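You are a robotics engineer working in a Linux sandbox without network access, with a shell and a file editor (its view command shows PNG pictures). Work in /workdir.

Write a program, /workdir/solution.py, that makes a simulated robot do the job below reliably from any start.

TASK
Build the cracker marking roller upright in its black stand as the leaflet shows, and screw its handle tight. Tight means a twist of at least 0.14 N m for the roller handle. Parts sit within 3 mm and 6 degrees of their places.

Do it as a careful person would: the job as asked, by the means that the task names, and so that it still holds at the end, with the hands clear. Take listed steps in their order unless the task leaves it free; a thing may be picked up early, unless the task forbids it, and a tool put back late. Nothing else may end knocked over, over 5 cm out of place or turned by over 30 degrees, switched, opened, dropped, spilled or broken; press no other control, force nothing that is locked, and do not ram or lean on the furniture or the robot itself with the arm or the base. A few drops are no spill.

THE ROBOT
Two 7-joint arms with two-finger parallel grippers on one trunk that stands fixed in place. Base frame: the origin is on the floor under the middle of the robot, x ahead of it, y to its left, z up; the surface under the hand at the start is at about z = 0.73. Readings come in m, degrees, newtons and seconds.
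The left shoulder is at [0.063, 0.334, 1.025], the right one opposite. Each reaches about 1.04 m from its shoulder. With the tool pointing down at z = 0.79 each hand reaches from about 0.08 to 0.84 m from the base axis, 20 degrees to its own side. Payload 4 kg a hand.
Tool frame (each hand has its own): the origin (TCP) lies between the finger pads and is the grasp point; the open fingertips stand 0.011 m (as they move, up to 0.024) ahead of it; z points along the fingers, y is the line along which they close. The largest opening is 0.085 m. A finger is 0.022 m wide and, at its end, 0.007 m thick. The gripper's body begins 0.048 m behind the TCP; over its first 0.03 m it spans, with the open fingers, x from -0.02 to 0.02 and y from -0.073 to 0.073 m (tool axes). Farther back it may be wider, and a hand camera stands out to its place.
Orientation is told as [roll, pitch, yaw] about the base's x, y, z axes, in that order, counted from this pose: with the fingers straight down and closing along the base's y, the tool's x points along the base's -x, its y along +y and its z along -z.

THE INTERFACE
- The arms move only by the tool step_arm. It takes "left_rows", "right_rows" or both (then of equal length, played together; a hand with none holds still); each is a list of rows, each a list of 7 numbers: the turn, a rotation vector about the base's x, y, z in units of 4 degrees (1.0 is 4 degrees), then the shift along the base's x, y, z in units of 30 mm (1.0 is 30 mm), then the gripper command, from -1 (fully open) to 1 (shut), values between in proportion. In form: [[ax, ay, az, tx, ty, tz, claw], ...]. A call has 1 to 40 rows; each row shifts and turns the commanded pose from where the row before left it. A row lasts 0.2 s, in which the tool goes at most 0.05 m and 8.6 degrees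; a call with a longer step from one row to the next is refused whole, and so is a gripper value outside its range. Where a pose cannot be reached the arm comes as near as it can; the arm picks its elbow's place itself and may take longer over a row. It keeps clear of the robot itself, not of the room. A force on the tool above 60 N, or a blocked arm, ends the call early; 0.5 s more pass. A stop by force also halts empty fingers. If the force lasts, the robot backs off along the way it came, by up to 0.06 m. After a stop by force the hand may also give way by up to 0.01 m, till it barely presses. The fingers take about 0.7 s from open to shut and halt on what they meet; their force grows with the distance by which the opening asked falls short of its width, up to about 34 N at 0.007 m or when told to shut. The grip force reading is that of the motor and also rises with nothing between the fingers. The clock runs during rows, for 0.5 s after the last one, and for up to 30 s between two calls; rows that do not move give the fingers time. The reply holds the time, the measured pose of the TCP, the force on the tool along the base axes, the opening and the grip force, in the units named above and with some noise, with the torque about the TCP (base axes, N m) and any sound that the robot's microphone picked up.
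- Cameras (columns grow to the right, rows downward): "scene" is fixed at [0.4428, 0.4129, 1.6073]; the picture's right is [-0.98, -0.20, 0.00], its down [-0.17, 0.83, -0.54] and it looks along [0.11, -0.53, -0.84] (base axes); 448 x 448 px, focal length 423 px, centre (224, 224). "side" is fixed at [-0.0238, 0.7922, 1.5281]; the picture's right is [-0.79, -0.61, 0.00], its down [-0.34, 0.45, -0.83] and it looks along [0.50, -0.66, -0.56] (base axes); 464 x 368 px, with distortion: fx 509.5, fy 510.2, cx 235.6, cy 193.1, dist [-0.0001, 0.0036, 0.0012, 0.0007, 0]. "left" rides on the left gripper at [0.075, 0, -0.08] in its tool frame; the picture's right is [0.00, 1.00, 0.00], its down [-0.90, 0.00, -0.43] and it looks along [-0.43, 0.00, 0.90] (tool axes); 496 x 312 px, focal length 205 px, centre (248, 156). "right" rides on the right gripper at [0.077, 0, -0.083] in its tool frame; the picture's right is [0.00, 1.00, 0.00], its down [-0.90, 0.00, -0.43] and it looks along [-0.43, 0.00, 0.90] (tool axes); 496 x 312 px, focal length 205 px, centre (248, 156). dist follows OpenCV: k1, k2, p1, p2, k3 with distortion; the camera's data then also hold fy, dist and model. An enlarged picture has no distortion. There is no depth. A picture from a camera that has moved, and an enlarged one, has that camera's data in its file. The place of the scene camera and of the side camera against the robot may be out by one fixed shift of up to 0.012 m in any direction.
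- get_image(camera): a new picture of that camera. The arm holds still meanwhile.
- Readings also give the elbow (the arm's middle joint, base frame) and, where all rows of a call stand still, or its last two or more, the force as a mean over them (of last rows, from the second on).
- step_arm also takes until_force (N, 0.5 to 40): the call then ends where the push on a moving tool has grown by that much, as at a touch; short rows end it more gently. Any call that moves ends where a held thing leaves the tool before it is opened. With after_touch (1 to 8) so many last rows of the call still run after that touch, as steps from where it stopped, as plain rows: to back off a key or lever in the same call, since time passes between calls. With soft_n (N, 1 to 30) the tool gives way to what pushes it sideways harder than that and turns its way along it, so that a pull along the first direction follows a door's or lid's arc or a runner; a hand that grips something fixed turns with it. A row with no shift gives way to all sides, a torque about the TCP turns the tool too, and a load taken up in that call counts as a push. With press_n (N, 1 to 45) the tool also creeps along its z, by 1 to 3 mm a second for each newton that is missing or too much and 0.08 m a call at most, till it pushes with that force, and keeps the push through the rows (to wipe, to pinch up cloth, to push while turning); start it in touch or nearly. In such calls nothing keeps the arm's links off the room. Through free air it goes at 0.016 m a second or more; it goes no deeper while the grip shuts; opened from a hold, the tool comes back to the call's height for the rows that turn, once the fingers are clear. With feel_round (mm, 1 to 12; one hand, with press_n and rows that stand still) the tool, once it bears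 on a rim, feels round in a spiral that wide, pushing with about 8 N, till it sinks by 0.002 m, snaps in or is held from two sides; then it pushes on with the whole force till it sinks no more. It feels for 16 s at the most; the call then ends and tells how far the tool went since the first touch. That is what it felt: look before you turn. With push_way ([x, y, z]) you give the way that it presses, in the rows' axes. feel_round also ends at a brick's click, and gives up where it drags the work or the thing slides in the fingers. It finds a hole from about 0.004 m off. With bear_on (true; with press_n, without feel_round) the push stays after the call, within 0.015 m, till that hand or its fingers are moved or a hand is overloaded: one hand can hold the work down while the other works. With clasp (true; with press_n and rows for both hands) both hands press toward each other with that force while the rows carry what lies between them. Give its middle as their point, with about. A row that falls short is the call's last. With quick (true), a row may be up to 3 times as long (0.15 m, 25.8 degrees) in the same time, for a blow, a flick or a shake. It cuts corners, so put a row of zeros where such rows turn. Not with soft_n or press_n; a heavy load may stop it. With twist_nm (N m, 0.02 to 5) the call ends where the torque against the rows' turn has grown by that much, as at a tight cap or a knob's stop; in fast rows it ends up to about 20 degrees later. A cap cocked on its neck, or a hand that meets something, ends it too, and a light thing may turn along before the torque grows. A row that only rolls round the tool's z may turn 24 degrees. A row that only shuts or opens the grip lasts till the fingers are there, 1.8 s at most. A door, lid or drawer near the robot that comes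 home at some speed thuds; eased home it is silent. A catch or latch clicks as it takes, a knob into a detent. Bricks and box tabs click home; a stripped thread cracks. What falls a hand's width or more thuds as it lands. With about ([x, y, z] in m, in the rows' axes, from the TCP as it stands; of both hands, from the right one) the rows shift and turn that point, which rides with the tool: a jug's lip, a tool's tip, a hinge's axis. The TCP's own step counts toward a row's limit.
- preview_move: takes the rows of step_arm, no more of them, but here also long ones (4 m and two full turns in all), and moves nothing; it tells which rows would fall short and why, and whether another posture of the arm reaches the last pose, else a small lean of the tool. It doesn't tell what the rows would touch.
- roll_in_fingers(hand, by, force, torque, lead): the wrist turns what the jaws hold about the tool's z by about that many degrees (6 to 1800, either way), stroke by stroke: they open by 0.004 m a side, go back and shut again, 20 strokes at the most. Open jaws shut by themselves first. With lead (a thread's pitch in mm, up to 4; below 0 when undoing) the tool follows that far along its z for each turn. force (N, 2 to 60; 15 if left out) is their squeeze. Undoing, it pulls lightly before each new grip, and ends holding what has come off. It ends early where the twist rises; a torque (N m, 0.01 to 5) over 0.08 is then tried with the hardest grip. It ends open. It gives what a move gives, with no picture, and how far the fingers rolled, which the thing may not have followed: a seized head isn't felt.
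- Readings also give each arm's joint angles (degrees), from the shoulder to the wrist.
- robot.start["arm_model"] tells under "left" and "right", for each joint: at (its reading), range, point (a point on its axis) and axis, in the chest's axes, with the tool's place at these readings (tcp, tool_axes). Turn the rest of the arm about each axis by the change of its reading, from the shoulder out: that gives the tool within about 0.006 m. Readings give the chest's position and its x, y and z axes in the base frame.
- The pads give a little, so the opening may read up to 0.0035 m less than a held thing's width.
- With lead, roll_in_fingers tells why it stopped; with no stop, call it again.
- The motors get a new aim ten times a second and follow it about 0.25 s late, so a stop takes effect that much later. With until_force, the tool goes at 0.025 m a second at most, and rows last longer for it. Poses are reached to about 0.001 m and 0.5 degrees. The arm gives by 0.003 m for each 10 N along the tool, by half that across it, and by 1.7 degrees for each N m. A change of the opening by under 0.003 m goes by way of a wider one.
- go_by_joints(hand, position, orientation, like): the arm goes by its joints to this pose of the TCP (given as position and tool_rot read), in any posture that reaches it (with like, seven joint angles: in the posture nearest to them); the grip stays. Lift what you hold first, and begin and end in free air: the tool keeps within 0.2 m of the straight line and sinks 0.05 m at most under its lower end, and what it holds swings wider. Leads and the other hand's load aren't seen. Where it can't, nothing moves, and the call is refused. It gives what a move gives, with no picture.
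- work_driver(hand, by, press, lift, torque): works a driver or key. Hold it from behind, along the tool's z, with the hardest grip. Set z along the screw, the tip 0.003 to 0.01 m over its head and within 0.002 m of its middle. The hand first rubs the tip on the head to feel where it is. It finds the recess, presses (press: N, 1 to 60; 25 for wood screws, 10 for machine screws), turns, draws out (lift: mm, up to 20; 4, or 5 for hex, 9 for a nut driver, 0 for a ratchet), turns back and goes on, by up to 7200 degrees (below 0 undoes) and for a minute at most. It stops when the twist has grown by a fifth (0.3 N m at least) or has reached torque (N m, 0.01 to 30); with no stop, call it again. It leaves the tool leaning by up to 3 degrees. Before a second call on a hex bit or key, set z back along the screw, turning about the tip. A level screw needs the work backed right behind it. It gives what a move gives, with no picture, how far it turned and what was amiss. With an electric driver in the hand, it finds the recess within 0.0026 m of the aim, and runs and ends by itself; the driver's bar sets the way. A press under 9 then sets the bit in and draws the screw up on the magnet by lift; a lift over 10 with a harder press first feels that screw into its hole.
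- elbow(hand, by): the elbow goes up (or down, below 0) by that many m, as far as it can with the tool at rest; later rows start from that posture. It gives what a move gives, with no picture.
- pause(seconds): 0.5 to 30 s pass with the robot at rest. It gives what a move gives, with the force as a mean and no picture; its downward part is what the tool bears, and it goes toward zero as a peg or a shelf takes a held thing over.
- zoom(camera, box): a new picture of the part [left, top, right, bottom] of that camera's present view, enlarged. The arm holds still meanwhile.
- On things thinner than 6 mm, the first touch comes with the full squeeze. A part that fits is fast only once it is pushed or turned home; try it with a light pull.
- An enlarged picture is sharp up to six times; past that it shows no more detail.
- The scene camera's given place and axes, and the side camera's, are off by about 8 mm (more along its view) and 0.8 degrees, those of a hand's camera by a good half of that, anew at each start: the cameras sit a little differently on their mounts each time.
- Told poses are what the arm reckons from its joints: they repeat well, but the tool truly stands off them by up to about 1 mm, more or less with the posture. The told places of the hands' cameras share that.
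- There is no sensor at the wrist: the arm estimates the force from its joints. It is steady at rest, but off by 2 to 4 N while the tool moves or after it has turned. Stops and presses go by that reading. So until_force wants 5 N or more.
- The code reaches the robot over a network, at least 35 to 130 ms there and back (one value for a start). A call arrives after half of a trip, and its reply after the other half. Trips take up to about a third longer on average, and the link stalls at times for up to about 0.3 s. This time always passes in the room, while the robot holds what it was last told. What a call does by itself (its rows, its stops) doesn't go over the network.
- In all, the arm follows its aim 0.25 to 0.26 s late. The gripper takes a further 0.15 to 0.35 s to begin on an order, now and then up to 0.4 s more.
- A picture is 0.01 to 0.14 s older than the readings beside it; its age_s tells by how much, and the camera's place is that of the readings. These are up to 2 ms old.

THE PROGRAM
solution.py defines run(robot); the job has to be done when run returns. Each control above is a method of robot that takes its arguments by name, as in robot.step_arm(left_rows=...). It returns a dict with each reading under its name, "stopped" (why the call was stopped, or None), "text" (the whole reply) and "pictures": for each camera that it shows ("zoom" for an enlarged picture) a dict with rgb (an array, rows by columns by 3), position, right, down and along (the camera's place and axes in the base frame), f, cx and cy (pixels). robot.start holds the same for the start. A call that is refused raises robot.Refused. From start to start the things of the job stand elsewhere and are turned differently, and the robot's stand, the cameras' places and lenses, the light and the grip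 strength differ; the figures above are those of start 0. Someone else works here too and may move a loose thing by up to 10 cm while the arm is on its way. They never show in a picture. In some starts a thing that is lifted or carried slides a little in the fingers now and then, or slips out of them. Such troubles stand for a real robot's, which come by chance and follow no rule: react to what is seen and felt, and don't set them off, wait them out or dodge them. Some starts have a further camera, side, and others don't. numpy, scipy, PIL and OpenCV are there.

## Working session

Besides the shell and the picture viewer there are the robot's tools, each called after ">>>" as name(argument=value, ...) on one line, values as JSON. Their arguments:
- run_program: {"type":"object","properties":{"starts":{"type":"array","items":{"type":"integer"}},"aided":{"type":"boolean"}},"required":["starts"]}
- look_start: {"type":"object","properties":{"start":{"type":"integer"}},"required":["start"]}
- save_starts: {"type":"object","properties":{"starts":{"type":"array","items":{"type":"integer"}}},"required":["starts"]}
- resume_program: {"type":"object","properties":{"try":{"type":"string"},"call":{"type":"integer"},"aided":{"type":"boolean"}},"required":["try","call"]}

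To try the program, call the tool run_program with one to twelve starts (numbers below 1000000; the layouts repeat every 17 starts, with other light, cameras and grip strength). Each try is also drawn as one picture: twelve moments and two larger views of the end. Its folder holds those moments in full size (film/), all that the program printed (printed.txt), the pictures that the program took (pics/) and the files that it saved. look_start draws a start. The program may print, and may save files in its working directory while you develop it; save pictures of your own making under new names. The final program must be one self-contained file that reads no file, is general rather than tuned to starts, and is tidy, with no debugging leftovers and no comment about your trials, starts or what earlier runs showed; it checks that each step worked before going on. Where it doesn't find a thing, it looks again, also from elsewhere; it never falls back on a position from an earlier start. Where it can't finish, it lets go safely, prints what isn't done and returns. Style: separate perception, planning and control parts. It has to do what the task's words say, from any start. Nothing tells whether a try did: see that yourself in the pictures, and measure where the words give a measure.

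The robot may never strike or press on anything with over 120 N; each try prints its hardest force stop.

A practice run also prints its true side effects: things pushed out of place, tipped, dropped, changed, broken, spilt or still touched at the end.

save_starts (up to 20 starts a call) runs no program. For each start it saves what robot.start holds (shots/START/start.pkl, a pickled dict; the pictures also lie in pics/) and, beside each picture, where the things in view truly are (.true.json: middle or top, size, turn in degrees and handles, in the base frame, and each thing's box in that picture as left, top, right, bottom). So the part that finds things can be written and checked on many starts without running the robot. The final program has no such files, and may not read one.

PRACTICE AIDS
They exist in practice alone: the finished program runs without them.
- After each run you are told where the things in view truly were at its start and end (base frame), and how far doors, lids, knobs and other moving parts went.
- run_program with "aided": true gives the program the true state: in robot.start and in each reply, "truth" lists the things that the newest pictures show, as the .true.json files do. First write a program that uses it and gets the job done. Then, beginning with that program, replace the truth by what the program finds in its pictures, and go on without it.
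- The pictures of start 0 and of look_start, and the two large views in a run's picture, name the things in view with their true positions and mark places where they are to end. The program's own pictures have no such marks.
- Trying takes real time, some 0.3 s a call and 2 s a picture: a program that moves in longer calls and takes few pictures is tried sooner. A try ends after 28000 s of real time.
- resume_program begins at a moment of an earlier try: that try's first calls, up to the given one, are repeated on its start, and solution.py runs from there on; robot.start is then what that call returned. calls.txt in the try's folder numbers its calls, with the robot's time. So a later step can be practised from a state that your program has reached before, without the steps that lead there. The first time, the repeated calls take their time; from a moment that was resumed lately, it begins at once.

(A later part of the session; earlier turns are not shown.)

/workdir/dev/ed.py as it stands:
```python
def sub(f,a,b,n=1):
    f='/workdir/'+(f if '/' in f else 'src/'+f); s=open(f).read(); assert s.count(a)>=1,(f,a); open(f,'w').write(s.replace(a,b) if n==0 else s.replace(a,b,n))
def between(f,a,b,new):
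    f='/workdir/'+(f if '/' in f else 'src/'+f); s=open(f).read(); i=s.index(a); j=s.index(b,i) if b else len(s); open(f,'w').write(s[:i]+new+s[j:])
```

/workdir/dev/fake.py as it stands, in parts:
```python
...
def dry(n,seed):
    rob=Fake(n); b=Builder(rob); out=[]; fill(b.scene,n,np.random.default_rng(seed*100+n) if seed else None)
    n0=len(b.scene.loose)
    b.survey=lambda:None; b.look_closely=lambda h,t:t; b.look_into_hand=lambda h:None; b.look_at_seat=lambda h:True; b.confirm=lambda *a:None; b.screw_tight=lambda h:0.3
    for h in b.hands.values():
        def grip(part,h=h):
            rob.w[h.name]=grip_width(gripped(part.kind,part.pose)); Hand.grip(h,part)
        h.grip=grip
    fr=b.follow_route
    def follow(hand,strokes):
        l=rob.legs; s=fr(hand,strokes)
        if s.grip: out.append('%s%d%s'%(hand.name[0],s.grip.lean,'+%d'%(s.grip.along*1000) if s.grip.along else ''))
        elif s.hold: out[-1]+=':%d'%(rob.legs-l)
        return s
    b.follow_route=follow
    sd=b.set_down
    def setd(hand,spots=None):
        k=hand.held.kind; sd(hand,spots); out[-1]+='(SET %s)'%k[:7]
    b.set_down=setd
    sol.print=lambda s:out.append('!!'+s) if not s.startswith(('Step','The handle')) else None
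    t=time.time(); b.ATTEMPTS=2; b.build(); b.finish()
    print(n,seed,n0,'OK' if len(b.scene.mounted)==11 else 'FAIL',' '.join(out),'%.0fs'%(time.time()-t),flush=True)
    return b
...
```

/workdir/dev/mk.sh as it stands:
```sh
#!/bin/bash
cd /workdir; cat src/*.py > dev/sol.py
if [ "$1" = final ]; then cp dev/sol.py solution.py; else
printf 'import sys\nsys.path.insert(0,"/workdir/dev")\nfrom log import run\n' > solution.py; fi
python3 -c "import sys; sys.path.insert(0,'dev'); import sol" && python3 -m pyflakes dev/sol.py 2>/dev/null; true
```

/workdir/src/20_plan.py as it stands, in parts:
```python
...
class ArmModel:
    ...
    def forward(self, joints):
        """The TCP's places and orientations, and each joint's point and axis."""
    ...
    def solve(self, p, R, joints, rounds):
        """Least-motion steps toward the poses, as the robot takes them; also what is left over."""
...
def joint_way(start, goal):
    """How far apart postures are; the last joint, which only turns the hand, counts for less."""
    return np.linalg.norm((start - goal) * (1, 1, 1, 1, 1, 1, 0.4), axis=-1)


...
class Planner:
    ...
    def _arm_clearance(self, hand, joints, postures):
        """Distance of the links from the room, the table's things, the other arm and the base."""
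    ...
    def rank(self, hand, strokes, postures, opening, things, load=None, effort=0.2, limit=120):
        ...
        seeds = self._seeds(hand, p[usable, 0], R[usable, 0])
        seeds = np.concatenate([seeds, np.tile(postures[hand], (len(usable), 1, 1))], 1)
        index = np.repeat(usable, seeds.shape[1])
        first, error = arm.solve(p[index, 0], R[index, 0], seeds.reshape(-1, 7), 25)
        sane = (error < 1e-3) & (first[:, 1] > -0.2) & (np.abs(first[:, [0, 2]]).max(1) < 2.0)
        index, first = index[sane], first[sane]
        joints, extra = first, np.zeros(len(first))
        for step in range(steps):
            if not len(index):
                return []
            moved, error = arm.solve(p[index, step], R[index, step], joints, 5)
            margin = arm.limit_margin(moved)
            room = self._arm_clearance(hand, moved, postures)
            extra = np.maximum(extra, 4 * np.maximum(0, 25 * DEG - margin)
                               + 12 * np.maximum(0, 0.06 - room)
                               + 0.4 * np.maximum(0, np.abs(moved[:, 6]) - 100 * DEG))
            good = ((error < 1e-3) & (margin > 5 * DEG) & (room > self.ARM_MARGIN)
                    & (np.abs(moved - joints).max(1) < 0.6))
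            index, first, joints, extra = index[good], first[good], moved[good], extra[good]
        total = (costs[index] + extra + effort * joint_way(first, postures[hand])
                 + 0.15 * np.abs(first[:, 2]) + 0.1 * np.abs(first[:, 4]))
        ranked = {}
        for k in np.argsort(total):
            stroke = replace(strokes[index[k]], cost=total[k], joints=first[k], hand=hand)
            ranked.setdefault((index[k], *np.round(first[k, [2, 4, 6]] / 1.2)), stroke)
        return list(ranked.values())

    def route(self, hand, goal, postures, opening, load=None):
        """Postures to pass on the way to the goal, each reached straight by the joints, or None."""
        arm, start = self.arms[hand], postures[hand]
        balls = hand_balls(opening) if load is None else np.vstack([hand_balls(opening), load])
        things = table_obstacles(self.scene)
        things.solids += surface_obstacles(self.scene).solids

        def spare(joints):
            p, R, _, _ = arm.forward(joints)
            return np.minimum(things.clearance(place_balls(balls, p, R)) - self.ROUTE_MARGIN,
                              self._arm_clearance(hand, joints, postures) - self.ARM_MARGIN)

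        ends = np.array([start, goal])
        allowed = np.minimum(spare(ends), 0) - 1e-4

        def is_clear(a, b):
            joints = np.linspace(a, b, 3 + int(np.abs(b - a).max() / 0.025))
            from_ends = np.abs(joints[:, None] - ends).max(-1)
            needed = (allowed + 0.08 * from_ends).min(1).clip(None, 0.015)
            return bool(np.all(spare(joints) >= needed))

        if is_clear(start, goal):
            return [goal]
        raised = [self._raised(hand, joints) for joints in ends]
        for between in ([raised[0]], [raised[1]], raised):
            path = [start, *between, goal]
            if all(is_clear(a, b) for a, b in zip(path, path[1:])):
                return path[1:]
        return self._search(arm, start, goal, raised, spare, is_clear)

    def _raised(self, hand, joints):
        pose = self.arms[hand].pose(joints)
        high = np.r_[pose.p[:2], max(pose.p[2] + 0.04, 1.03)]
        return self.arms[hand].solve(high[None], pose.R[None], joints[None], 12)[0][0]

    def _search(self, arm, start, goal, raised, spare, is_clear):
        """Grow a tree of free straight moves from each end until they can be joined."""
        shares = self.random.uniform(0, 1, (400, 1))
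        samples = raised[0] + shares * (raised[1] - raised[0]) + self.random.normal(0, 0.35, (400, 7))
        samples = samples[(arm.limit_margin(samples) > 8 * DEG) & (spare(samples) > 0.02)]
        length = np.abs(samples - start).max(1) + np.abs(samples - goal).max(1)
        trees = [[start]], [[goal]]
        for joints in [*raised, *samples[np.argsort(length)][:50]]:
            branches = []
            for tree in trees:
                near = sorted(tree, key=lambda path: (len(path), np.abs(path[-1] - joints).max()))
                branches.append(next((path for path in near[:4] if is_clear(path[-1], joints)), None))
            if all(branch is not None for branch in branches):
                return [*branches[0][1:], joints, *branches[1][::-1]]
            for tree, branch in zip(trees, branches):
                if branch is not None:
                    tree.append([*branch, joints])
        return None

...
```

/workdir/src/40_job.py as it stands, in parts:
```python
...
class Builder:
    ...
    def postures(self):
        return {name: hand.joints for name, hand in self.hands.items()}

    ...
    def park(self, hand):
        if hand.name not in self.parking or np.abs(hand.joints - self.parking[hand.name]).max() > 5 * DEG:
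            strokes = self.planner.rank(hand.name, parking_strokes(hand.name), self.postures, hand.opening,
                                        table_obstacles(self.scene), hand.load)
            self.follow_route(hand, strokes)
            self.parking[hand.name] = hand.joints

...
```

```bash
cd /workdir; cat > /tmp/e1.py <<'EOF'
exec(open('/workdir/dev/ed.py').read())
sub('20_plan.py','''        total = (costs[index] + extra + effort * joint_way(first, postures[hand])
''','''        if not len(index):
            return []
        is_roofed = self._arm_clearance(hand, self._raised(hand, first), postures) < 0
        total = (costs[index] + extra + 2 * is_roofed + effort * joint_way(first, postures[hand])
''')
sub('20_plan.py','''        raised = [self._raised(hand, joints) for joints in ends]
''','''        raised = self._raised(hand, ends)
''')
sub('20_plan.py','''for between in ([raised[0]], [raised[1]], raised):''','''for between in (raised[:1], raised[1:], raised):''')
between('20_plan.py','    def _raised(','    def _search','''    def _raised(self, hand, joints):
        """These postures with the hand lifted over all that stands on the table."""
        p, R, _, _ = self.arms[hand].forward(joints)
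        p[:, 2] = np.maximum(p[:, 2] + 0.04, 1.03)
        return self.arms[hand].solve(p, R, joints, 12)[0]

''')
EOF
python3 /tmp/e1.py; dev/mk.sh; export OMP_NUM_THREADS=1; python3 dev/fake.py 0 7 14 0 > /tmp/a.txt 2>&1 & python3 dev/fake.py 0 10 2 5 ; wait; cat /tmp/a.txt
```

```text
10 0 11 OK l90+35:2(SET axle) l70:4 l56:1 l30:1 l42:1 l30:1 l42:1 l50:2 l20:2 l42:1 l56:2 l0:2 54s
2 0 11 OK l90+60:2(SET axle) l70:4 l56:1 l30:1 l42:1 l42:2 l30:1 l50:1 l56:2 r-40:2(SET short s) r10:1 r10:2 r0:2 55s
5 0 11 OK r70:2 r56:2 r30:1 r42:1 r30:1 r30:1 r56:1 r20:2 r42:1 r20:1 r30:1 25s
7 0 11 FAIL l70:4 l56:1 l42:1 l42:1 l42:1 l42:1 l56:1 l42:1 l50:2 l56:2 l105:1(SET handle) l45:1(SET handle) l30:1(SET handle) l30:1(SET handle) l30:1(SET handle) l30:1(SET handle) !!With the handle: the handle could not be taken so that it can be mounted. l30:1(SET handle) l30:1(SET handle) l30:1(SET handle) l30:1(SET handle) l30:1(SET handle) l30:1(SET handle) !!With the handle: the handle could not be taken so that it can be mounted. 124s
14 0 11 OK l70:4 l56:1 l30:2 l30:1 l30:1 l30:2 l50:1 l10:2 l10:1 l50 !!With the guide ring: there is no free way for the left arm.:3(SET guide r) l10:1 l30:1 45s
0 0 11 FAIL l78:4 l56:1 l30:1 l42:1 l30:1 l30:2 l30:2 l30:1 l42:2 l50:1 !!With the handle: neither hand can grasp the handle. !!With the handle: neither hand can grasp the handle. 47s
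```

```bash
cd /workdir; python3 - <<'EOF'
exec(open('/workdir/dev/ed.py').read())
sub('dev/fake.py','b.survey=lambda:None;','b.survey=lambda:[b.park(h) for h in b.hands.values()];')
EOF
export OMP_NUM_THREADS=1; python3 dev/fake.py 0 7 0 14 1 3 4 6 8 > /tmp/a.txt 2>&1 & python3 dev/fake.py 0 10 2 9 11 12 13 15 16; wait; cat /tmp/a.txt
```

```text
10 0 11 OK l90+110:2(SET axle) l70:4 l56:1 l30:1 l42:1 l30:1 l42:1 r20:1 l20:2 r10:1 r20:2 l0:1 57s
2 0 11 OK r-90+60:2(SET axle) l70:4 l56:1 l30:1 l42:1 r30:1 r30:1 r20:1 r10:1 r42:1 r10:1 r0:1 62s
9 0 11 OK l70:3 l56:1 l30:1 l42:1 l30:1 l42:1 l30:1 r10:1 r30:2 r10:2 r0:1 50s
11 0 11 OK l70:4 r56:1 r30:2 l42:1 l30:1 l42:1 l20:1 r10:1 r30:1 l20:2 r15:1 58s
12 0 11 OK l70:2 l56:1 r30:1 l30:1 l30:1 l30:1 l20:1 r50:2 r10:2 r10:1 r0:2 55s
13 0 11 OK l70:2 l56:1 l30:1 l42:1 r30:1 l42:1 l20:1 r10:1 r10:1 r20:2 r0:2 56s
15 0 11 OK r70:2 l56:1 l30:1 r42:1 r30:1 r42:1 r20:2 r42:1 r10:1 r10:1 r30:1 43s
16 0 11 OK r78:2 l56:1 r30:1 r30:1 r30:1 l42:1 l20:1 r10:2 r10:1 r30:2 r0:1 56s
7 0 11 OK l70:4 r56:1 r30:1 r42:1 r30:1 r42:1 r30:1 r10:1 r30:1 r10:1 l105:1(SET handle) l45:1(SET handle) r15:2 60s
0 0 11 OK l62:2 l56:1 r30:1 r30:1 l30:1 l30:2 r20:1 r10:1 r10:1 r10:1 r105:2(SET handle) r45:1(SET handle) r15:2 77s
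14 0 11 OK l70:4 l56:1 l30:2 l30:1 l30:1 l30:2 r20:1 r10:2 r10:2 r20:1 l30:1 55s
1 0 11 OK l70:2 r56:1 r30:1 r30:1 r30:1 r30:1 r20:2 r10:2 r10:1 r30:2 r15:2 59s
3 0 11 OK r70:4 l56:1 l30:1 l42:1 l30:1 r30:2 l30:1 r20:1 r10:1 r30:1 r15:2 52s
4 0 11 OK l70:2 l56:1 r30:2 r30:1 r30:3 l42:1 r30:1 r10:1 r10:2 r20:1 l15:1 51s
6 0 11 OK l70:2 l56:1 l30:1 l30:1 l30:1 l30:1 r20:2 l30:1 l20:1 r10:1 r0:2 55s
8 0 11 OK l70:4 l56:1 r30:1 r30:2 l30:1 l30:2 l20:1 r10:1 r42:1 r20:1 r30:2 50s
```

```bash
cd /workdir; dev/mk.sh; cat solution.py; ls runs | tail -5; cp -r src /tmp/src_022; cat dev/log.py
```

```text
import sys
sys.path.insert(0,"/workdir/dev")
from log import run
020_start1
021_start0
021_start19
021_start21
021_start22
"""dev wrapper: logs calls and fits; solution.py imports this"""
import sys,os,time,pickle,traceback,builtins,copy as _c
import numpy as np, cv2
import sol
from sol import *
np.set_printoptions(precision=4,suppress=True,linewidth=250)
L=None; N=[0]; T0=time.time(); SEEN=[0]
def log(*a): print(*a,file=L,flush=True)
def mm(v): return np.round(np.asarray(v)*1000,1)
def slim(x):
    if isinstance(x,Picture):
        y=_c.copy(x); y.rgb=x.rgb.astype(np.uint8); y.log=None; y.colour=x.colour[0,0].copy(); y._directions={}; y.hidden_beyond=x.hidden_beyond.astype(np.float16); y.camera=_c.copy(x.camera); return y
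    if isinstance(x,(list,tuple)): return type(x)(slim(v) for v in x)
    if isinstance(x,dict): return {k:slim(v) for k,v in x.items()}
    return _c.deepcopy(x) if isinstance(x,(Scene,Thing)) else x
def draw(pic,items,scale=1):
    im=cv2.resize(pic.rgb[...,::-1].astype(np.uint8),None,fx=scale,fy=scale,interpolation=cv2.INTER_CUBIC)
    for shape,pose in items:
        sp=pic.eye.inverse()@pose; P,T,Wt=edges_in_view(shape,sp); seen=sp.apply(P)
        for (u,v),ok in zip((pic.pixels(seen)+0.5)*scale-0.5,pic.shows(seen)):
            if abs(u)<5000 and abs(v)<5000: cv2.circle(im,(int(u*8),int(v*8)),7,(255,0,255) if ok else (255,255,0),-1,cv2.LINE_AA,3)
    return im
SC=[]
def wrap(name,after):
    f=getattr(sol,name)
    def g(*a,**k):
        SEEN[0]+=1; tag='%03d_%s'%(SEEN[0],name); pickle.dump(slim(a),open('ov/%s.pkl'%tag,'wb')); del SC[:]
        r=f(*a,**k); after(tag,r,*a); return r
    setattr(sol,name,g)
_bf=sol.best_fit
def bf(*a,**k):
    r=_bf(*a,**k); SC.append(round(float(r[0]),2)); return r
sol.best_fit=bf
def save(tag,ims): cv2.imwrite('ov/%s.jpg'%tag,np.hstack(ims),[1,92])
def tl(p): return round(np.degrees(angle_between(p.axis,EZ)))
def a_survey(tag,r,scene,pics,wanted):
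    log('#',tag,len(scene.loose),'of',len(wanted),'board',scene.board.pose.p,'stand',scene.stand.pose.p,'leaflet',scene.leaflet and scene.leaflet.p)
    for t in scene.loose: log('#    ',t.kind,t.pose.p,tl(t.pose))
    save(tag,[draw(p,[(SHAPES[x.kind],x.pose) for x in scene.loose+[scene.stand,scene.board]]) for p in pics])
def a_again(tag,r,thing,pic,scene):
    log('#',tag,thing.kind,SC,r and (r.pose.p,'moved',mm(r.pose.p-thing.pose.p),'tilt',tl(thing.pose),tl(r.pose))); save(tag,[draw(pic,[(SHAPES[thing.kind],(r or thing).pose)])])
def a_held(tag,r,part,pic):
    log('#',tag,part.kind,SC,r and ('moved',mm(r.pose.p-part.pose.p),'turned',np.degrees(np.cross(part.pose.axis,r.pose.axis)).round(1))); save(tag,[draw(pic.in_tool_frame(),[(SHAPES[part.kind],(r or part).pose)])])
def a_seat(tag,r,scene,pic):
    log('#',tag,r,SC,'stand',scene.stand.pose.p,'axle',mm(scene.axle.p-scene.stand.pose.p),'tip',scene.on_rod(0.14),mm(scene.on_rod(0.14)-scene.stand.pose.p)[:2])
    save(tag,[draw(pic,[(block_shape,scene.stand.pose),(stack_shape(scene),scene.axle)] if scene.mounted else [(stand_shape,scene.stand.pose)])])
def a_place(tag,r,kind,pose,pic):
    log('#',tag,kind,r,SC); save(tag,[draw(pic,[(top_shape(kind),pose)])])
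def a_hole(tag,r,h,pic): log('#',tag,h.pose.axis,r.pose.axis)
for n,a in (('read_survey',a_survey),('see_again',a_again),('see_held',a_held),('see_seat',a_seat),('is_in_place',a_place),('with_hole_found',a_hole)): wrap(n,a)
def method(cls,name,show):
    f=getattr(cls,name)
    def g(self,*a,**k):
        t=time.process_time(); r=f(self,*a,**k); s=show(self,r,*a)
        if s is not None: log('>',name,s,'cpu %.0f'%(time.process_time()-t))
        return r
    setattr(cls,name,g)
def st(s): return '%s cost %.1f lean %s at %s z %s J %s'%(s.hand,s.cost,s.grip and tuple(s.grip),s.poses[0].p.round(3),s.poses[0].axis.round(2),np.degrees(s.joints).round().astype(int))
method(Builder,'follow_route',lambda b,r,*a:st(r))
method(Builder,'rank_grasps',lambda b,r,*a:[(s.hand[0],*s.grip,round(float(s.cost),1)) for s in sorted(r,key=lambda s:s.cost)[:5]])
method(Builder,'felt_twist',lambda b,r,*a:round(r,2))
method(Hand,'feel',lambda h,r,*a:'left %.1f'%(r*1000))
_cc=Builder.calibrate_cameras
def cc(b,views,pads):
    pickle.dump(slim((views,pads)),open('ov/calib.pkl','wb')); _cc(b,views,pads)
    for h in b.hands.values(): log('# calib',h.name,mm(h.camera.mount.p-h.camera.told_mount.p),np.degrees(turn_between(h.camera.told_mount.R,h.camera.mount.R)).round(2))
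Builder.calibrate_cameras=cc
class Proxy:
    def __init__(s,robot): s.robot=robot; s.start=robot.start; s.Refused=robot.Refused; s.last=dict(robot.start)
    def __getattr__(s,name):
        def call(**k):
            try: r=getattr(s.robot,name)(**k)
            except s.Refused as e: log('REFUSED',name,e); raise
            N[0]+=1; h=k.get('hand') or k.get('camera') or ('left' if 'left_rows' in k else 'right')
            if name=='zoom':
                if h in HANDS:
                    R=Rotation.from_euler('xyz',s.last[h+'_tool_rot'],degrees=True).as_matrix()@FINGERS_DOWN
                    m=Pose(np.array(s.last[h+'_position']),R).inverse()@told_eye(r['pictures']['zoom'])
                    log(N[0],'zoom',h,k['box'],'mount',mm(m.p),np.degrees(Rotation.from_matrix(m.R).as_euler('xyz')).round(2),r.get(h+'_position'))
                return r
            s.last.update(r); rows=k.get(h+'_rows')
            extra=[x for x in r if (' ' in x and 'mean force' not in x and x.split(' ')[0] not in('chest','left_joint','right_joint','stops','left','right','stopped','hardest')) or 'sound' in x or 'heard' in x]
            log(N[0],'t%.0f/%.0f'%(r['t'],time.time()-T0),h[0],name[:4],'' if rows is None else 'n%d d%s c%.2f'%(len(rows),mm(np.sum(rows,0)[3:6]*0.03),rows[0][6]),{a:b for a,b in k.items() if a in('until_force','twist_nm','press_n','soft_n','feel_round')} or '',
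                r[h+'_position'],'w',r[h+'_width'],'F',r[h+'_wrist_force'],'Tz',r[h+'_torque'][2],('STOP '+r['stopped'][:110]) if r['stopped'] else '',[(x,r[x]) for x in extra] or '',
                ('J',np.round(r[h+'_joint angles']).astype(int).tolist()) if rows is None else '')
            return r
        return call
def run(robot,main=None):
    global L
    os.makedirs('ov',exist_ok=True); L=open('log.txt','w'); notes=[]
    def pr(*a):
        s=' '.join(map(str,a)); log('!!',s)
        if not s.startswith('Step'): notes.append(s[:110])
    sol.print=pr
    try: (main or sol.run)(Proxy(robot))
    except Exception: log(traceback.format_exc()); notes.append(traceback.format_exc()[-400:])
    print(' | '.join(notes[:3]+notes[3:][-3:]),'real %.0f'%(time.time()-T0))
```

>>> run_program(starts=[0,7,19,10,22,1,3,8,11,14,15,16])

```text
start 0: the program ran to its end; ended at 1289 s after 614 calls; force stops 0; side effects: none; picture: runs/022_start0/film.png
truly, at the start (base frame, m): roller stand middle [0.656, -0.075, 0.76], turned -19.0 degrees; roller axle middle [0.48, -0.07, 0.752], turned 98.0 degrees; guide ring middle [0.712, -0.344, 0.745], turned 115.0 degrees; short spacer middle [0.457, 0.109, 0.746], turned -84.0 degrees; marking wheel middle [0.573, 0.042, 0.746], turned -163.0 degrees; long spacer middle [0.44, -0.279, 0.751], turned -31.0 degrees; marking wheel middle [0.648, -0.235, 0.746], turned -126.0 degrees; long spacer middle [0.714, 0.138, 0.751], turned 122.0 degrees; marking wheel middle [0.421, 0.19, 0.746], turned 28.0 degrees; short spacer middle [0.603, -0.359, 0.746], turned 144.0 degrees; guide ring middle [0.545, 0.135, 0.745], turned 120.0 degrees; roller handle middle [0.802, -0.09, 0.742], turned 41.0 degrees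; grey prep board middle [0.58, -0.06, 0.735], turned -90.0 degrees
truly, at the end (base frame, m): roller stand middle [0.656, -0.075, 0.76], turned -19.0 degrees; roller axle middle [0.656, -0.075, 0.846], turned -111.0 degrees; guide ring middle [0.657, -0.075, 0.924], turned 155.0 degrees; short spacer middle [0.657, -0.075, 0.913], turned -124.0 degrees; marking wheel middle [0.656, -0.075, 0.834], turned -168.0 degrees; long spacer middle [0.656, -0.075, 0.884], turned 40.0 degrees; marking wheel middle [0.656, -0.075, 0.868], turned -85.0 degrees; long spacer middle [0.656, -0.075, 0.851], turned 117.0 degrees; marking wheel middle [0.657, -0.075, 0.901], turned -7.0 degrees; short spacer middle [0.656, -0.075, 0.822], turned -162.0 degrees; guide ring middle [0.656, -0.075, 0.811], turned 146.0 degrees; roller handle middle [0.656, -0.075, 0.961], turned 54.0 degrees
With the handle: the handle could not be taken so that it can be mounted. | The handle bears a twist of 0.26 N m. | The roller is built. real 3866

start 7: the program ran to its end; ended at 1343 s after 768 calls; force stops 0; side effects: none; picture: runs/022_start7/film.png
truly, at the start (base frame, m): roller stand middle [0.682, -0.301, 0.76], turned 3.0 degrees; roller axle middle [0.471, -0.074, 0.752], turned 101.0 degrees; guide ring middle [0.557, -0.364, 0.745], turned -20.0 degrees; short spacer middle [0.664, 0.246, 0.746], turned 59.0 degrees; marking wheel middle [0.548, 0.107, 0.746], turned -39.0 degrees; long spacer middle [0.739, -0.203, 0.748], turned 99.0 degrees; marking wheel middle [0.565, -0.236, 0.746], turned -57.0 degrees; long spacer middle [0.72, -0.086, 0.751], turned -113.0 degrees; marking wheel middle [0.406, 0.207, 0.743], turned 55.0 degrees; short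 spacer middle [0.426, -0.324, 0.746], turned -5.0 degrees; guide ring middle [0.42, 0.115, 0.745], turned 98.0 degrees; roller handle middle [0.764, 0.097, 0.742], turned 52.0 degrees; grey prep board middle [0.571, -0.065, 0.735], turned -91.0 degrees; leaflet middle [0.889, 0.068, 0.863], turned -94.0 degrees
truly, at the end (base frame, m): roller stand middle [0.682, -0.301, 0.76], turned 2.0 degrees; roller axle middle [0.682, -0.301, 0.846], turned -89.0 degrees; guide ring middle [0.682, -0.3, 0.811], turned -5.0 degrees; short spacer middle [0.682, -0.301, 0.913], turned -29.0 degrees; marking wheel middle [0.682, -0.301, 0.868], turned -83.0 degrees; long spacer middle [0.682, -0.301, 0.884], turned 22.0 degrees; marking wheel middle [0.682, -0.3, 0.834], turned -42.0 degrees; long spacer middle [0.682, -0.301, 0.851], turned -141.0 degrees; marking wheel middle [0.682, -0.301, 0.901], turned 8.0 degrees; short spacer middle [0.682, -0.301, 0.822], turned 41.0 degrees; guide ring middle [0.682, -0.301, 0.924], turned 85.0 degrees; roller handle middle [0.682, -0.301, 0.961], turned 121.0 degrees
With the long spacer: the long spacer is no longer where it was. | The handle bears a twist of 0.24 N m. | The roller is built. real 4394

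start 19: the program ran to its end; ended at 1196 s after 730 calls; force stops 0; side effects: none; picture: runs/022_start19/film.png
truly, at the start (base frame, m): roller stand middle [0.464, 0.01, 0.76], turned -91.0 degrees; roller axle middle [0.378, -0.069, 0.752], turned 88.0 degrees; guide ring middle [0.453, -0.304, 0.745], turned -46.0 degrees; short spacer middle [0.515, 0.126, 0.746], turned 10.0 degrees; marking wheel middle [0.327, 0.169, 0.746], turned 28.0 degrees; long spacer middle [0.54, -0.383, 0.751], turned -72.0 degrees; marking wheel middle [0.641, -0.36, 0.744], turned -115.0 degrees; long spacer middle [0.65, -0.235, 0.746], turned 166.0 degrees; marking wheel middle [0.634, 0.011, 0.746], turned -145.0 degrees; short spacer middle [0.469, -0.424, 0.744], turned -169.0 degrees; guide ring middle [0.35, 0.279, 0.745], turned -151.0 degrees; roller handle middle [0.507, -0.232, 0.77], turned 165.0 degrees; grey prep board middle [0.478, -0.059, 0.735], turned -90.0 degrees; red cloth middle [0.689, -0.564, 0.735], its own corners [[0.824, -0.494, 0.731], [0.817, -0.639, 0.731], [0.567, -0.665, 0.731], [0.559, -0.528, 0.731]], 56% lying open; leaflet middle [0.827, -0.138, 0.863], turned -80.0 degrees
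truly, at the end (base frame, m): roller stand middle [0.464, 0.01, 0.76], turned -91.0 degrees; roller axle middle [0.464, 0.01, 0.846], turned -93.0 degrees; guide ring middle [0.463, 0.009, 0.924], turned -49.0 degrees; short spacer middle [0.463, 0.009, 0.822], turned 11.0 degrees; marking wheel middle [0.463, 0.009, 0.901], turned -6.0 degrees; long spacer middle [0.463, 0.009, 0.884], turned 42.0 degrees; marking wheel middle [0.463, 0.009, 0.868], turned -15.0 degrees; long spacer middle [0.463, 0.01, 0.851], turned -100.0 degrees; marking wheel middle [0.463, 0.01, 0.834], turned -163.0 degrees; short spacer middle [0.463, 0.009, 0.913], turned 11.0 degrees; guide ring middle [0.463, 0.009, 0.811], turned -139.0 degrees; roller handle middle [0.464, 0.01, 0.961], turned 176.0 degrees; red cloth middle [0.689, -0.564, 0.735], its own corners [[0.824, -0.494, 0.731], [0.817, -0.639, 0.731], [0.567, -0.665, 0.731], [0.559, -0.528, 0.731]], 56% lying open
With the guide ring: the guide ring did not go in as it was held. | The handle bears a twist of 0.24 N m. | The roller is built. real 3875

start 10: the program ran to its end; ended at 970 s after 546 calls; force stops 0; side effects: none; picture: runs/022_start10/film.png
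truly, at the start (base frame, m): roller stand middle [0.474, -0.049, 0.76], turned 83.0 degrees; roller axle middle [0.38, -0.07, 0.752], turned 89.0 degrees; guide ring middle [0.383, -0.394, 0.745], turned 90.0 degrees; short spacer middle [0.586, 0.285, 0.746], turned 114.0 degrees; marking wheel middle [0.342, 0.219, 0.746], turned 131.0 degrees; long spacer middle [0.5, -0.399, 0.751], turned 94.0 degrees; marking wheel middle [0.313, -0.238, 0.743], turned -73.0 degrees; long spacer middle [0.563, 0.196, 0.751], turned -17.0 degrees; marking wheel middle [0.341, 0.099, 0.746], turned 131.0 degrees; short spacer middle [0.572, -0.393, 0.746], turned -114.0 degrees; guide ring middle [0.639, -0.031, 0.745], turned 107.0 degrees; roller handle middle [0.542, 0.14, 0.77], turned 40.0 degrees; grey prep board middle [0.48, -0.06, 0.735], turned -90.0 degrees; red cloth middle [0.69, -0.564, 0.735], its own corners [[0.825, -0.493, 0.731], [0.818, -0.639, 0.731], [0.567, -0.664, 0.731], [0.56, -0.528, 0.731]], 56% lying open
truly, at the end (base frame, m): roller stand middle [0.474, -0.049, 0.76], turned 83.0 degrees; roller axle middle [0.474, -0.049, 0.846], turned -99.0 degrees; guide ring middle [0.474, -0.049, 0.924], turned -143.0 degrees; short spacer middle [0.474, -0.049, 0.822], turned 103.0 degrees; marking wheel middle [0.474, -0.049, 0.868], turned 168.0 degrees; long spacer middle [0.474, -0.049, 0.884], turned 172.0 degrees; marking wheel middle [0.474, -0.049, 0.901], turned -17.0 degrees; long spacer middle [0.474, -0.049, 0.851], turned -23.0 degrees; marking wheel middle [0.474, -0.049, 0.834], turned 153.0 degrees; short spacer middle [0.474, -0.049, 0.913], turned -45.0 degrees; guide ring middle [0.474, -0.049, 0.811], turned 83.0 degrees; roller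 handle middle [0.474, -0.049, 0.961], turned 21.0 degrees; red cloth middle [0.69, -0.564, 0.735], its own corners [[0.825, -0.493, 0.731], [0.818, -0.639, 0.731], [0.567, -0.664, 0.731], [0.56, -0.528, 0.731]], 56% lying open
The handle bears a twist of 0.29 N m. | The roller is built. real 3214

start 22: the program ran to its end; ended at 811 s after 410 calls; force stops 0; side effects: none; picture: runs/022_start22/film.png
truly, at the start (base frame, m): roller stand middle [0.686, 0.038, 0.76], turned 75.0 degrees; roller axle middle [0.482, -0.058, 0.752], turned 102.0 degrees; guide ring middle [0.672, -0.152, 0.745], turned 31.0 degrees; short spacer middle [0.559, 0.059, 0.746], turned 84.0 degrees; marking wheel middle [0.423, 0.132, 0.746], turned -47.0 degrees; long spacer middle [0.59, -0.405, 0.751], turned 24.0 degrees; marking wheel middle [0.552, -0.26, 0.746], turned 62.0 degrees; long spacer middle [0.754, 0.243, 0.746], turned -69.0 degrees; marking wheel middle [0.668, 0.218, 0.746], turned -24.0 degrees; short spacer middle [0.418, -0.322, 0.744], turned 117.0 degrees; guide ring middle [0.413, 0.257, 0.743], turned 53.0 degrees; roller handle middle [0.613, -0.222, 0.77], turned -177.0 degrees; grey prep board middle [0.582, -0.048, 0.735], turned -90.0 degrees
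truly, at the end (base frame, m): roller stand middle [0.686, 0.038, 0.76], turned 75.0 degrees; roller axle middle [0.686, 0.038, 0.846], turned -17.0 degrees; guide ring middle [0.686, 0.038, 0.811], turned 59.0 degrees; short spacer middle [0.686, 0.039, 0.822], turned 97.0 degrees; marking wheel middle [0.686, 0.038, 0.868], turned -96.0 degrees; long spacer middle [0.687, 0.038, 0.851], turned 114.0 degrees; marking wheel middle [0.686, 0.039, 0.901], turned 105.0 degrees; long spacer middle [0.686, 0.038, 0.884], turned -162.0 degrees; marking wheel middle [0.686, 0.038, 0.834], turned -54.0 degrees; short spacer middle [0.686, 0.038, 0.913], turned -98.0 degrees; guide ring middle [0.686, 0.038, 0.924], turned 37.0 degrees; roller handle middle [0.686, 0.038, 0.961], turned 163.0 degrees
The handle bears a twist of 0.30 N m. | The roller is built. real 2623

start 1: the program ran to its end; ended at 1132 s after 553 calls; force stops 0; side effects: none; picture: runs/022_start1/film.png
truly, at the start (base frame, m): roller stand middle [0.563, -0.112, 0.76], turned 99.0 degrees; roller axle middle [0.38, -0.12, 0.752], turned 99.0 degrees; guide ring middle [0.346, -0.386, 0.745], turned -71.0 degrees; short spacer middle [0.353, 0.027, 0.746], turned -141.0 degrees; marking wheel middle [0.431, 0.13, 0.746], turned 124.0 degrees; long spacer middle [0.525, -0.294, 0.751], turned 82.0 degrees; marking wheel middle [0.536, -0.368, 0.746], turned 142.0 degrees; long spacer middle [0.452, -0.058, 0.751], turned -114.0 degrees; marking wheel middle [0.53, 0.069, 0.746], turned 71.0 degrees; short spacer middle [0.54, -0.457, 0.746], turned -15.0 degrees; guide ring middle [0.624, 0.131, 0.745], turned -31.0 degrees; roller handle middle [0.386, -0.253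, 0.77], turned -13.0 degrees; grey prep board middle [0.48, -0.11, 0.735], turned -90.0 degrees
truly, at the end (base frame, m): roller stand middle [0.563, -0.112, 0.76], turned 99.0 degrees; roller axle middle [0.563, -0.112, 0.846], turned 7.0 degrees; guide ring middle [0.563, -0.112, 0.924], turned -164.0 degrees; short spacer middle [0.563, -0.112, 0.822], turned -133.0 degrees; marking wheel middle [0.563, -0.112, 0.868], turned 97.0 degrees; long spacer middle [0.563, -0.111, 0.884], turned 132.0 degrees; marking wheel middle [0.564, -0.111, 0.901], turned -150.0 degrees; long spacer middle [0.563, -0.111, 0.851], turned -78.0 degrees; marking wheel middle [0.563, -0.112, 0.834], turned 49.0 degrees; short spacer middle [0.563, -0.111, 0.913], turned 53.0 degrees; guide ring middle [0.563, -0.111, 0.811], turned -70.0 degrees; roller handle middle [0.563, -0.112, 0.961], turned 112.0 degrees; grey prep board middle [0.48, -0.11, 0.735], turned -90.0 degrees; red cloth middle [0.69, -0.614, 0.735], its own corners [[0.825, -0.543, 0.731], [0.818, -0.689, 0.731], [0.567, -0.714, 0.731], [0.56, -0.578, 0.731]], 56% lying open
With the long spacer: the long spacer has left the fingers. | With the guide ring: the guide ring has left the fingers. | The handle bears a twist of 0.26 N m. | The roller is built. real 3420

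start 3: the program ran to its end; ended at 1326 s after 740 calls; force stops 0; side effects: none; picture: runs/022_start3/film.png
truly, at the start (base frame, m): roller stand middle [0.687, -0.038, 0.76], turned -136.0 degrees; roller axle middle [0.48, -0.07, 0.752], turned 102.0 degrees; guide ring middle [0.427, -0.286, 0.745], turned 49.0 degrees; short spacer middle [0.451, 0.23, 0.746], turned -143.0 degrees; marking wheel middle [0.603, 0.183, 0.746], turned -130.0 degrees; long spacer middle [0.534, -0.286, 0.751], turned 14.0 degrees; marking wheel middle [0.469, -0.417, 0.746], turned 166.0 degrees; long spacer middle [0.522, 0.316, 0.746], turned 64.0 degrees; marking wheel middle [0.483, 0.134, 0.746], turned 131.0 degrees; short spacer middle [0.567, 0.109, 0.746], turned 145.0 degrees; guide ring middle [0.703, 0.153, 0.745], turned 125.0 degrees; roller handle middle [0.395, -0.042, 0.76], turned 175.0 degrees; grey prep board middle [0.58, -0.06, 0.735], turned -90.0 degrees; spice jar middle [0.376, -0.519, 1.34], turned -167.0 degrees; spice jar middle [0.273, -0.522, 1.34], turned -177.0 degrees
truly, at the end (base frame, m): roller stand middle [0.687, -0.038, 0.76], turned -136.0 degrees; roller axle middle [0.687, -0.038, 0.846], turned -48.0 degrees; guide ring middle [0.686, -0.038, 0.924], turned 134.0 degrees; short spacer middle [0.686, -0.038, 0.913], turned 164.0 degrees; marking wheel middle [0.686, -0.038, 0.834], turned -123.0 degrees; long spacer middle [0.686, -0.037, 0.851], turned 56.0 degrees; marking wheel middle [0.686, -0.038, 0.901], turned -91.0 degrees; long spacer middle [0.687, -0.038, 0.884], turned -42.0 degrees; marking wheel middle [0.687, -0.037, 0.868], turned 118.0 degrees; short spacer middle [0.687,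 -0.038, 0.822], turned 177.0 degrees; guide ring middle [0.687, -0.038, 0.811], turned 122.0 degrees; roller handle middle [0.687, -0.038, 0.961], turned 72.0 degrees; spice jar middle [0.376, -0.519, 1.34], turned -167.0 degrees; spice jar middle [0.47, -0.523, 1.34], turned 168.0 degrees; spice jar middle [0.273, -0.522, 1.34], turned -177.0 degrees
With the marking wheel: the fingers shut to 0.039 m, which is not the marking wheel. | With the marking wheel: the marking wheel has left the fingers. | With the marking wheel: the marking wheel has left the fingers. | The handle bears a twist of 0.33 N m. | The roller is built. real 4052

start 8: the program ran to its end; ended at 923 s after 492 calls; force stops 0; side effects: none; picture: runs/022_start8/film.png
truly, at the start (base frame, m): roller stand middle [0.693, -0.039, 0.76], turned 6.0 degrees; roller axle middle [0.475, -0.111, 0.752], turned 100.0 degrees; guide ring middle [0.602, -0.45, 0.745], turned -1.0 degrees; short spacer middle [0.549, 0.248, 0.746], turned -47.0 degrees; marking wheel middle [0.556, -0.111, 0.746], turned 160.0 degrees; long spacer middle [0.537, -0.183, 0.751], turned -154.0 degrees; marking wheel middle [0.684, -0.278, 0.746], turned -31.0 degrees; long spacer middle [0.712, 0.243, 0.751], turned -178.0 degrees; marking wheel middle [0.479, 0.053, 0.746], turned 85.0 degrees; short spacer middle [0.401, -0.289, 0.743], turned -173.0 degrees; guide ring middle [0.572, 0.078, 0.745], turned 100.0 degrees; roller handle middle [0.436, -0.023, 0.77], turned -39.0 degrees; grey prep board middle [0.575, -0.105, 0.735], turned -92.0 degrees
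truly, at the end (base frame, m): roller stand middle [0.693, -0.039, 0.76], turned 6.0 degrees; roller axle middle [0.693, -0.039, 0.846], turned -86.0 degrees; guide ring middle [0.693, -0.039, 0.924], turned 53.0 degrees; short spacer middle [0.692, -0.039, 0.822], turned -89.0 degrees; marking wheel middle [0.693, -0.039, 0.868], turned -164.0 degrees; long spacer middle [0.693, -0.039, 0.851], turned -102.0 degrees; marking wheel middle [0.692, -0.039, 0.834], turned 0.0 degrees; long spacer middle [0.693, -0.039, 0.884], turned 138.0 degrees; marking wheel middle [0.693, -0.039, 0.901], turned 63.0 degrees; short spacer middle [0.693, -0.039, 0.913], turned 72.0 degrees; guide ring middle [0.693, -0.039, 0.811], turned 118.0 degrees; roller handle middle [0.693, -0.039, 0.961], turned -116.0 degrees; spice jar middle [0.273, -0.572, 1.34], turned -177.0 degrees; grey prep board middle [0.575, -0.105, 0.735], turned -92.0 degrees
The handle bears a twist of 0.26 N m. | The roller is built. real 3176

start 11: the program ran to its end; ended at 1029 s after 543 calls; force stops 0; side effects: none; picture: runs/022_start11/film.png
truly, at the start (base frame, m): roller stand middle [0.615, -0.072, 0.76], turned 5.0 degrees; roller axle middle [0.38, -0.12, 0.752], turned 105.0 degrees; guide ring middle [0.468, -0.233, 0.745], turned -133.0 degrees; short spacer middle [0.339, 0.173, 0.746], turned -122.0 degrees; marking wheel middle [0.474, -0.004, 0.746], turned 11.0 degrees; long spacer middle [0.445, -0.111, 0.751], turned -137.0 degrees; marking wheel middle [0.622, -0.348, 0.746], turned -105.0 degrees; long spacer middle [0.514, -0.137, 0.751], turned -62.0 degrees; marking wheel middle [0.632, 0.219, 0.746], turned -141.0 degrees; short spacer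 middle [0.504, -0.475, 0.744], turned 154.0 degrees; guide ring middle [0.635, 0.099, 0.745], turned 172.0 degrees; roller handle middle [0.352, -0.273, 0.77], turned 169.0 degrees; leaflet middle [0.81, -0.007, 0.863], turned -91.0 degrees; grey prep board middle [0.48, -0.11, 0.735], turned -90.0 degrees; cream cloth middle [0.707, 0.4, 0.739], its own corners [[0.584, 0.305, 0.731], [0.591, 0.456, 0.731], [0.829, 0.501, 0.731], [0.828, 0.34, 0.731]], 43% lying open
truly, at the end (base frame, m): roller stand middle [0.615, -0.072, 0.76], turned 4.0 degrees; roller axle middle [0.615, -0.072, 0.846], turned -87.0 degrees; guide ring middle [0.615, -0.072, 0.924], turned -101.0 degrees; short spacer middle [0.615, -0.071, 0.822], turned -149.0 degrees; marking wheel middle [0.615, -0.071, 0.834], turned 14.0 degrees; long spacer middle [0.615, -0.072, 0.851], turned -102.0 degrees; marking wheel middle [0.615, -0.072, 0.901], turned -73.0 degrees; long spacer middle [0.615, -0.071, 0.884], turned -59.0 degrees; marking wheel middle [0.615, -0.072, 0.868], turned 178.0 degrees; short spacer middle [0.615, -0.072, 0.913], turned -51.0 degrees; guide ring middle [0.615, -0.072, 0.811], turned 144.0 degrees; roller handle middle [0.615, -0.072, 0.961], turned 63.0 degrees; grey prep board middle [0.48, -0.11, 0.735], turned -90.0 degrees; red cloth middle [0.69, -0.614, 0.735], its own corners [[0.825, -0.543, 0.731], [0.818, -0.689, 0.731], [0.567, -0.714, 0.731], [0.56, -0.578, 0.731]], 56% lying open
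With the short spacer: the short spacer has left the fingers. | The handle bears a twist of 0.43 N m. | The roller is built. real 3212

start 14: the program ran to its end; ended at 642 s after 314 calls; force stops 7, the hardest at 78 N; side effects: roller guide is still touched; roller handle is still touched; picture: runs/022_start14/film.png
truly, at the start (base frame, m): roller stand middle [0.513, -0.013, 0.76], turned -88.0 degrees; roller axle middle [0.283, -0.123, 0.752], turned 104.0 degrees; guide ring middle [0.351, -0.484, 0.742], turned -108.0 degrees; short spacer middle [0.317, 0.03, 0.746], turned -110.0 degrees; marking wheel middle [0.497, 0.099, 0.746], turned 14.0 degrees; long spacer middle [0.209, -0.059, 0.746], turned 163.0 degrees; marking wheel middle [0.533, -0.178, 0.746], turned -166.0 degrees; long spacer middle [0.216, 0.088, 0.747], turned -123.0 degrees; marking wheel middle [0.382, -0.118, 0.746], turned 68.0 degrees; short spacer middle [0.381, -0.024, 0.746], turned -41.0 degrees; guide ring middle [0.509, 0.217, 0.745], turned 133.0 degrees; roller handle middle [0.309, -0.413, 0.77], turned -22.0 degrees; leaflet middle [0.726, -0.176, 0.863], turned -77.0 degrees; grey prep board middle [0.383, -0.115, 0.735], turned -91.0 degrees; red cloth middle [0.589, -0.614, 0.735], its own corners [[0.724, -0.544, 0.731], [0.717, -0.689, 0.731], [0.467, -0.715, 0.731], [0.459, -0.578, 0.731]], 56% lying open; cream cloth middle [0.607, 0.4, 0.739], its own corners [[0.484, 0.305, 0.731], [0.491, 0.456, 0.731], [0.729, 0.5, 0.731], [0.728, 0.34, 0.731]], 43% lying open
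truly, at the end (base frame, m): roller stand middle [0.513, -0.013, 0.76], turned -88.0 degrees; roller axle middle [0.378, -0.017, 0.841], turned -174.0 degrees; guide ring middle [0.389, -0.008, 0.918], turned -66.0 degrees; short spacer middle [0.375, -0.019, 0.817], turned -153.0 degrees; marking wheel middle [0.377, -0.018, 0.829], turned -56.0 degrees; long spacer middle [0.383, -0.013, 0.879], turned -152.0 degrees; marking wheel middle [0.381, -0.015, 0.862], turned 94.0 degrees; long spacer middle [0.379, -0.016, 0.845], turned 79.0 degrees; marking wheel middle [0.385, -0.011, 0.895], turned 11.0 degrees; short spacer middle [0.387, -0.009, 0.907], turned -164.0 degrees; guide ring middle [0.373, -0.02, 0.806], turned 48.0 degrees; roller handle middle [0.394, -0.004, 0.959], turned -47.0 degrees; grey prep board middle [0.383, -0.115, 0.735], turned -91.0 degrees; red cloth middle [0.589, -0.614, 0.735], its own corners [[0.724, -0.544, 0.731], [0.717, -0.689, 0.731], [0.467, -0.715, 0.731], [0.459, -0.578, 0.731]], 56% lying open; leaflet middle [0.726, -0.176, 0.863], turned -77.0 degrees; spice jar middle [0.269, -0.573, 1.34], turned 168.0 degrees
With the handle: the handle did not go in as it was held. | With the handle: the left arm did not get there (stopped (left hand): the force on the tool passed its limit a | With the handle: the left arm did not get there (stopped (left hand): the force on the tool passed its limit a | With the handle: the left arm did not get there (stopped (left hand): the force on the tool passed its limit a | While clearing the left hand: the left arm did not get there (stopped (left hand): the force on the tool passe | Not done; still to be mounted: handle. real 1613

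start 15: the program ran to its end; ended at 1279 s after 928 calls; force stops 0; side effects: none; picture: runs/022_start15/film.png
truly, at the start (base frame, m): roller stand middle [0.708, -0.034, 0.76], turned -102.0 degrees; roller axle middle [0.48, -0.07, 0.752], turned 104.0 degrees; guide ring middle [0.714, -0.395, 0.745], turned 24.0 degrees; short spacer middle [0.439, 0.156, 0.746], turned 0.0 degrees; marking wheel middle [0.568, 0.241, 0.746], turned 61.0 degrees; long spacer middle [0.649, -0.18, 0.751], turned 132.0 degrees; marking wheel middle [0.417, -0.338, 0.745], turned -109.0 degrees; long spacer middle [0.591, -0.031, 0.751], turned 2.0 degrees; marking wheel middle [0.427, 0.08, 0.746], turned 3.0 degrees; short spacer middle [0.737, 0.095, 0.746], turned -121.0 degrees; guide ring middle [0.715, 0.19, 0.745], turned 7.0 degrees; roller handle middle [0.73, -0.23, 0.77], turned -51.0 degrees; grey prep board middle [0.58, -0.06, 0.735], turned -90.0 degrees; spice jar middle [0.47, -0.523, 1.34], turned 168.0 degrees
truly, at the end (base frame, m): roller stand middle [0.708, -0.034, 0.76], turned -102.0 degrees; roller axle middle [0.708, -0.034, 0.846], turned -14.0 degrees; guide ring middle [0.708, -0.034, 0.924], turned 84.0 degrees; short spacer middle [0.708, -0.034, 0.913], turned -31.0 degrees; marking wheel middle [0.708, -0.034, 0.834], turned 31.0 degrees; long spacer middle [0.708, -0.034, 0.884], turned 179.0 degrees; marking wheel middle [0.708, -0.034, 0.901], turned 55.0 degrees; long spacer middle [0.708, -0.034, 0.851], turned 17.0 degrees; marking wheel middle [0.708, -0.034, 0.868], turned 17.0 degrees; short spacer middle [0.708, -0.034, 0.822], turned -121.0 degrees; guide ring middle [0.708, -0.034, 0.811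], turned 8.0 degrees; roller handle middle [0.708, -0.034, 0.961], turned -30.0 degrees; spice jar middle [0.47, -0.523, 1.34], turned 168.0 degrees
The handle bears a twist of 0.31 N m. | The roller is built. real 4644

start 16: the program ran to its end; ended at 1231 s after 759 calls; force stops 0; side effects: none; picture: runs/022_start16/film.png
truly, at the start (base frame, m): roller stand middle [0.521, -0.102, 0.76], turned -133.0 degrees; roller axle middle [0.33, -0.12, 0.752], turned 100.0 degrees; guide ring middle [0.306, -0.359, 0.745], turned 10.0 degrees; short spacer middle [0.392, 0.249, 0.746], turned 35.0 degrees; marking wheel middle [0.321, 0.063, 0.746], turned 143.0 degrees; long spacer middle [0.283, -0.242, 0.751], turned -100.0 degrees; marking wheel middle [0.458, -0.459, 0.746], turned -174.0 degrees; long spacer middle [0.417, 0.175, 0.751], turned 117.0 degrees; marking wheel middle [0.532, 0.223, 0.746], turned 99.0 degrees; short spacer middle [0.529, -0.358, 0.746], turned -15.0 degrees; guide ring middle [0.573, 0.11, 0.745], turned 175.0 degrees; roller handle middle [0.537, -0.441, 0.77], turned 88.0 degrees; grey prep board middle [0.43, -0.11, 0.735], turned -90.0 degrees; spice jar middle [0.32, -0.573, 1.34], turned 168.0 degrees; leaflet middle [0.773, -0.169, 0.863], turned -104.0 degrees; spice jar middle [0.226, -0.569, 1.34], turned -167.0 degrees
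truly, at the end (base frame, m): roller stand middle [0.521, -0.102, 0.76], turned -133.0 degrees; roller axle middle [0.521, -0.102, 0.846], turned -46.0 degrees; guide ring middle [0.521, -0.102, 0.924], turned 128.0 degrees; short spacer middle [0.521, -0.102, 0.913], turned -26.0 degrees; marking wheel middle [0.521, -0.102, 0.868], turned 141.0 degrees; long spacer middle [0.521, -0.102, 0.884], turned -56.0 degrees; marking wheel middle [0.521, -0.102, 0.901], turned -56.0 degrees; long spacer middle [0.521, -0.102, 0.851], turned 85.0 degrees; marking wheel middle [0.521, -0.102, 0.834], turned 52.0 degrees; short spacer middle [0.521, -0.101, 0.822], turned 28.0 degrees; guide ring middle [0.521, -0.102, 0.811], turned -66.0 degrees; roller handle middle [0.521, -0.102, 0.961], turned -136.0 degrees; red cloth middle [0.64, -0.614, 0.735], its own corners [[0.775, -0.543, 0.731], [0.768, -0.689, 0.731], [0.517, -0.714, 0.731], [0.51, -0.578, 0.731]], 56% lying open; spice jar middle [0.32, -0.573, 1.34], turned 168.0 degrees; leaflet middle [0.773, -0.169, 0.863], turned -104.0 degrees; grey prep board middle [0.43, -0.11, 0.735], turned -90.0 degrees
With the handle: the handle did not go in as it was held. | The handle bears a twist of 0.25 N m. | The roller is built. real 3901
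```

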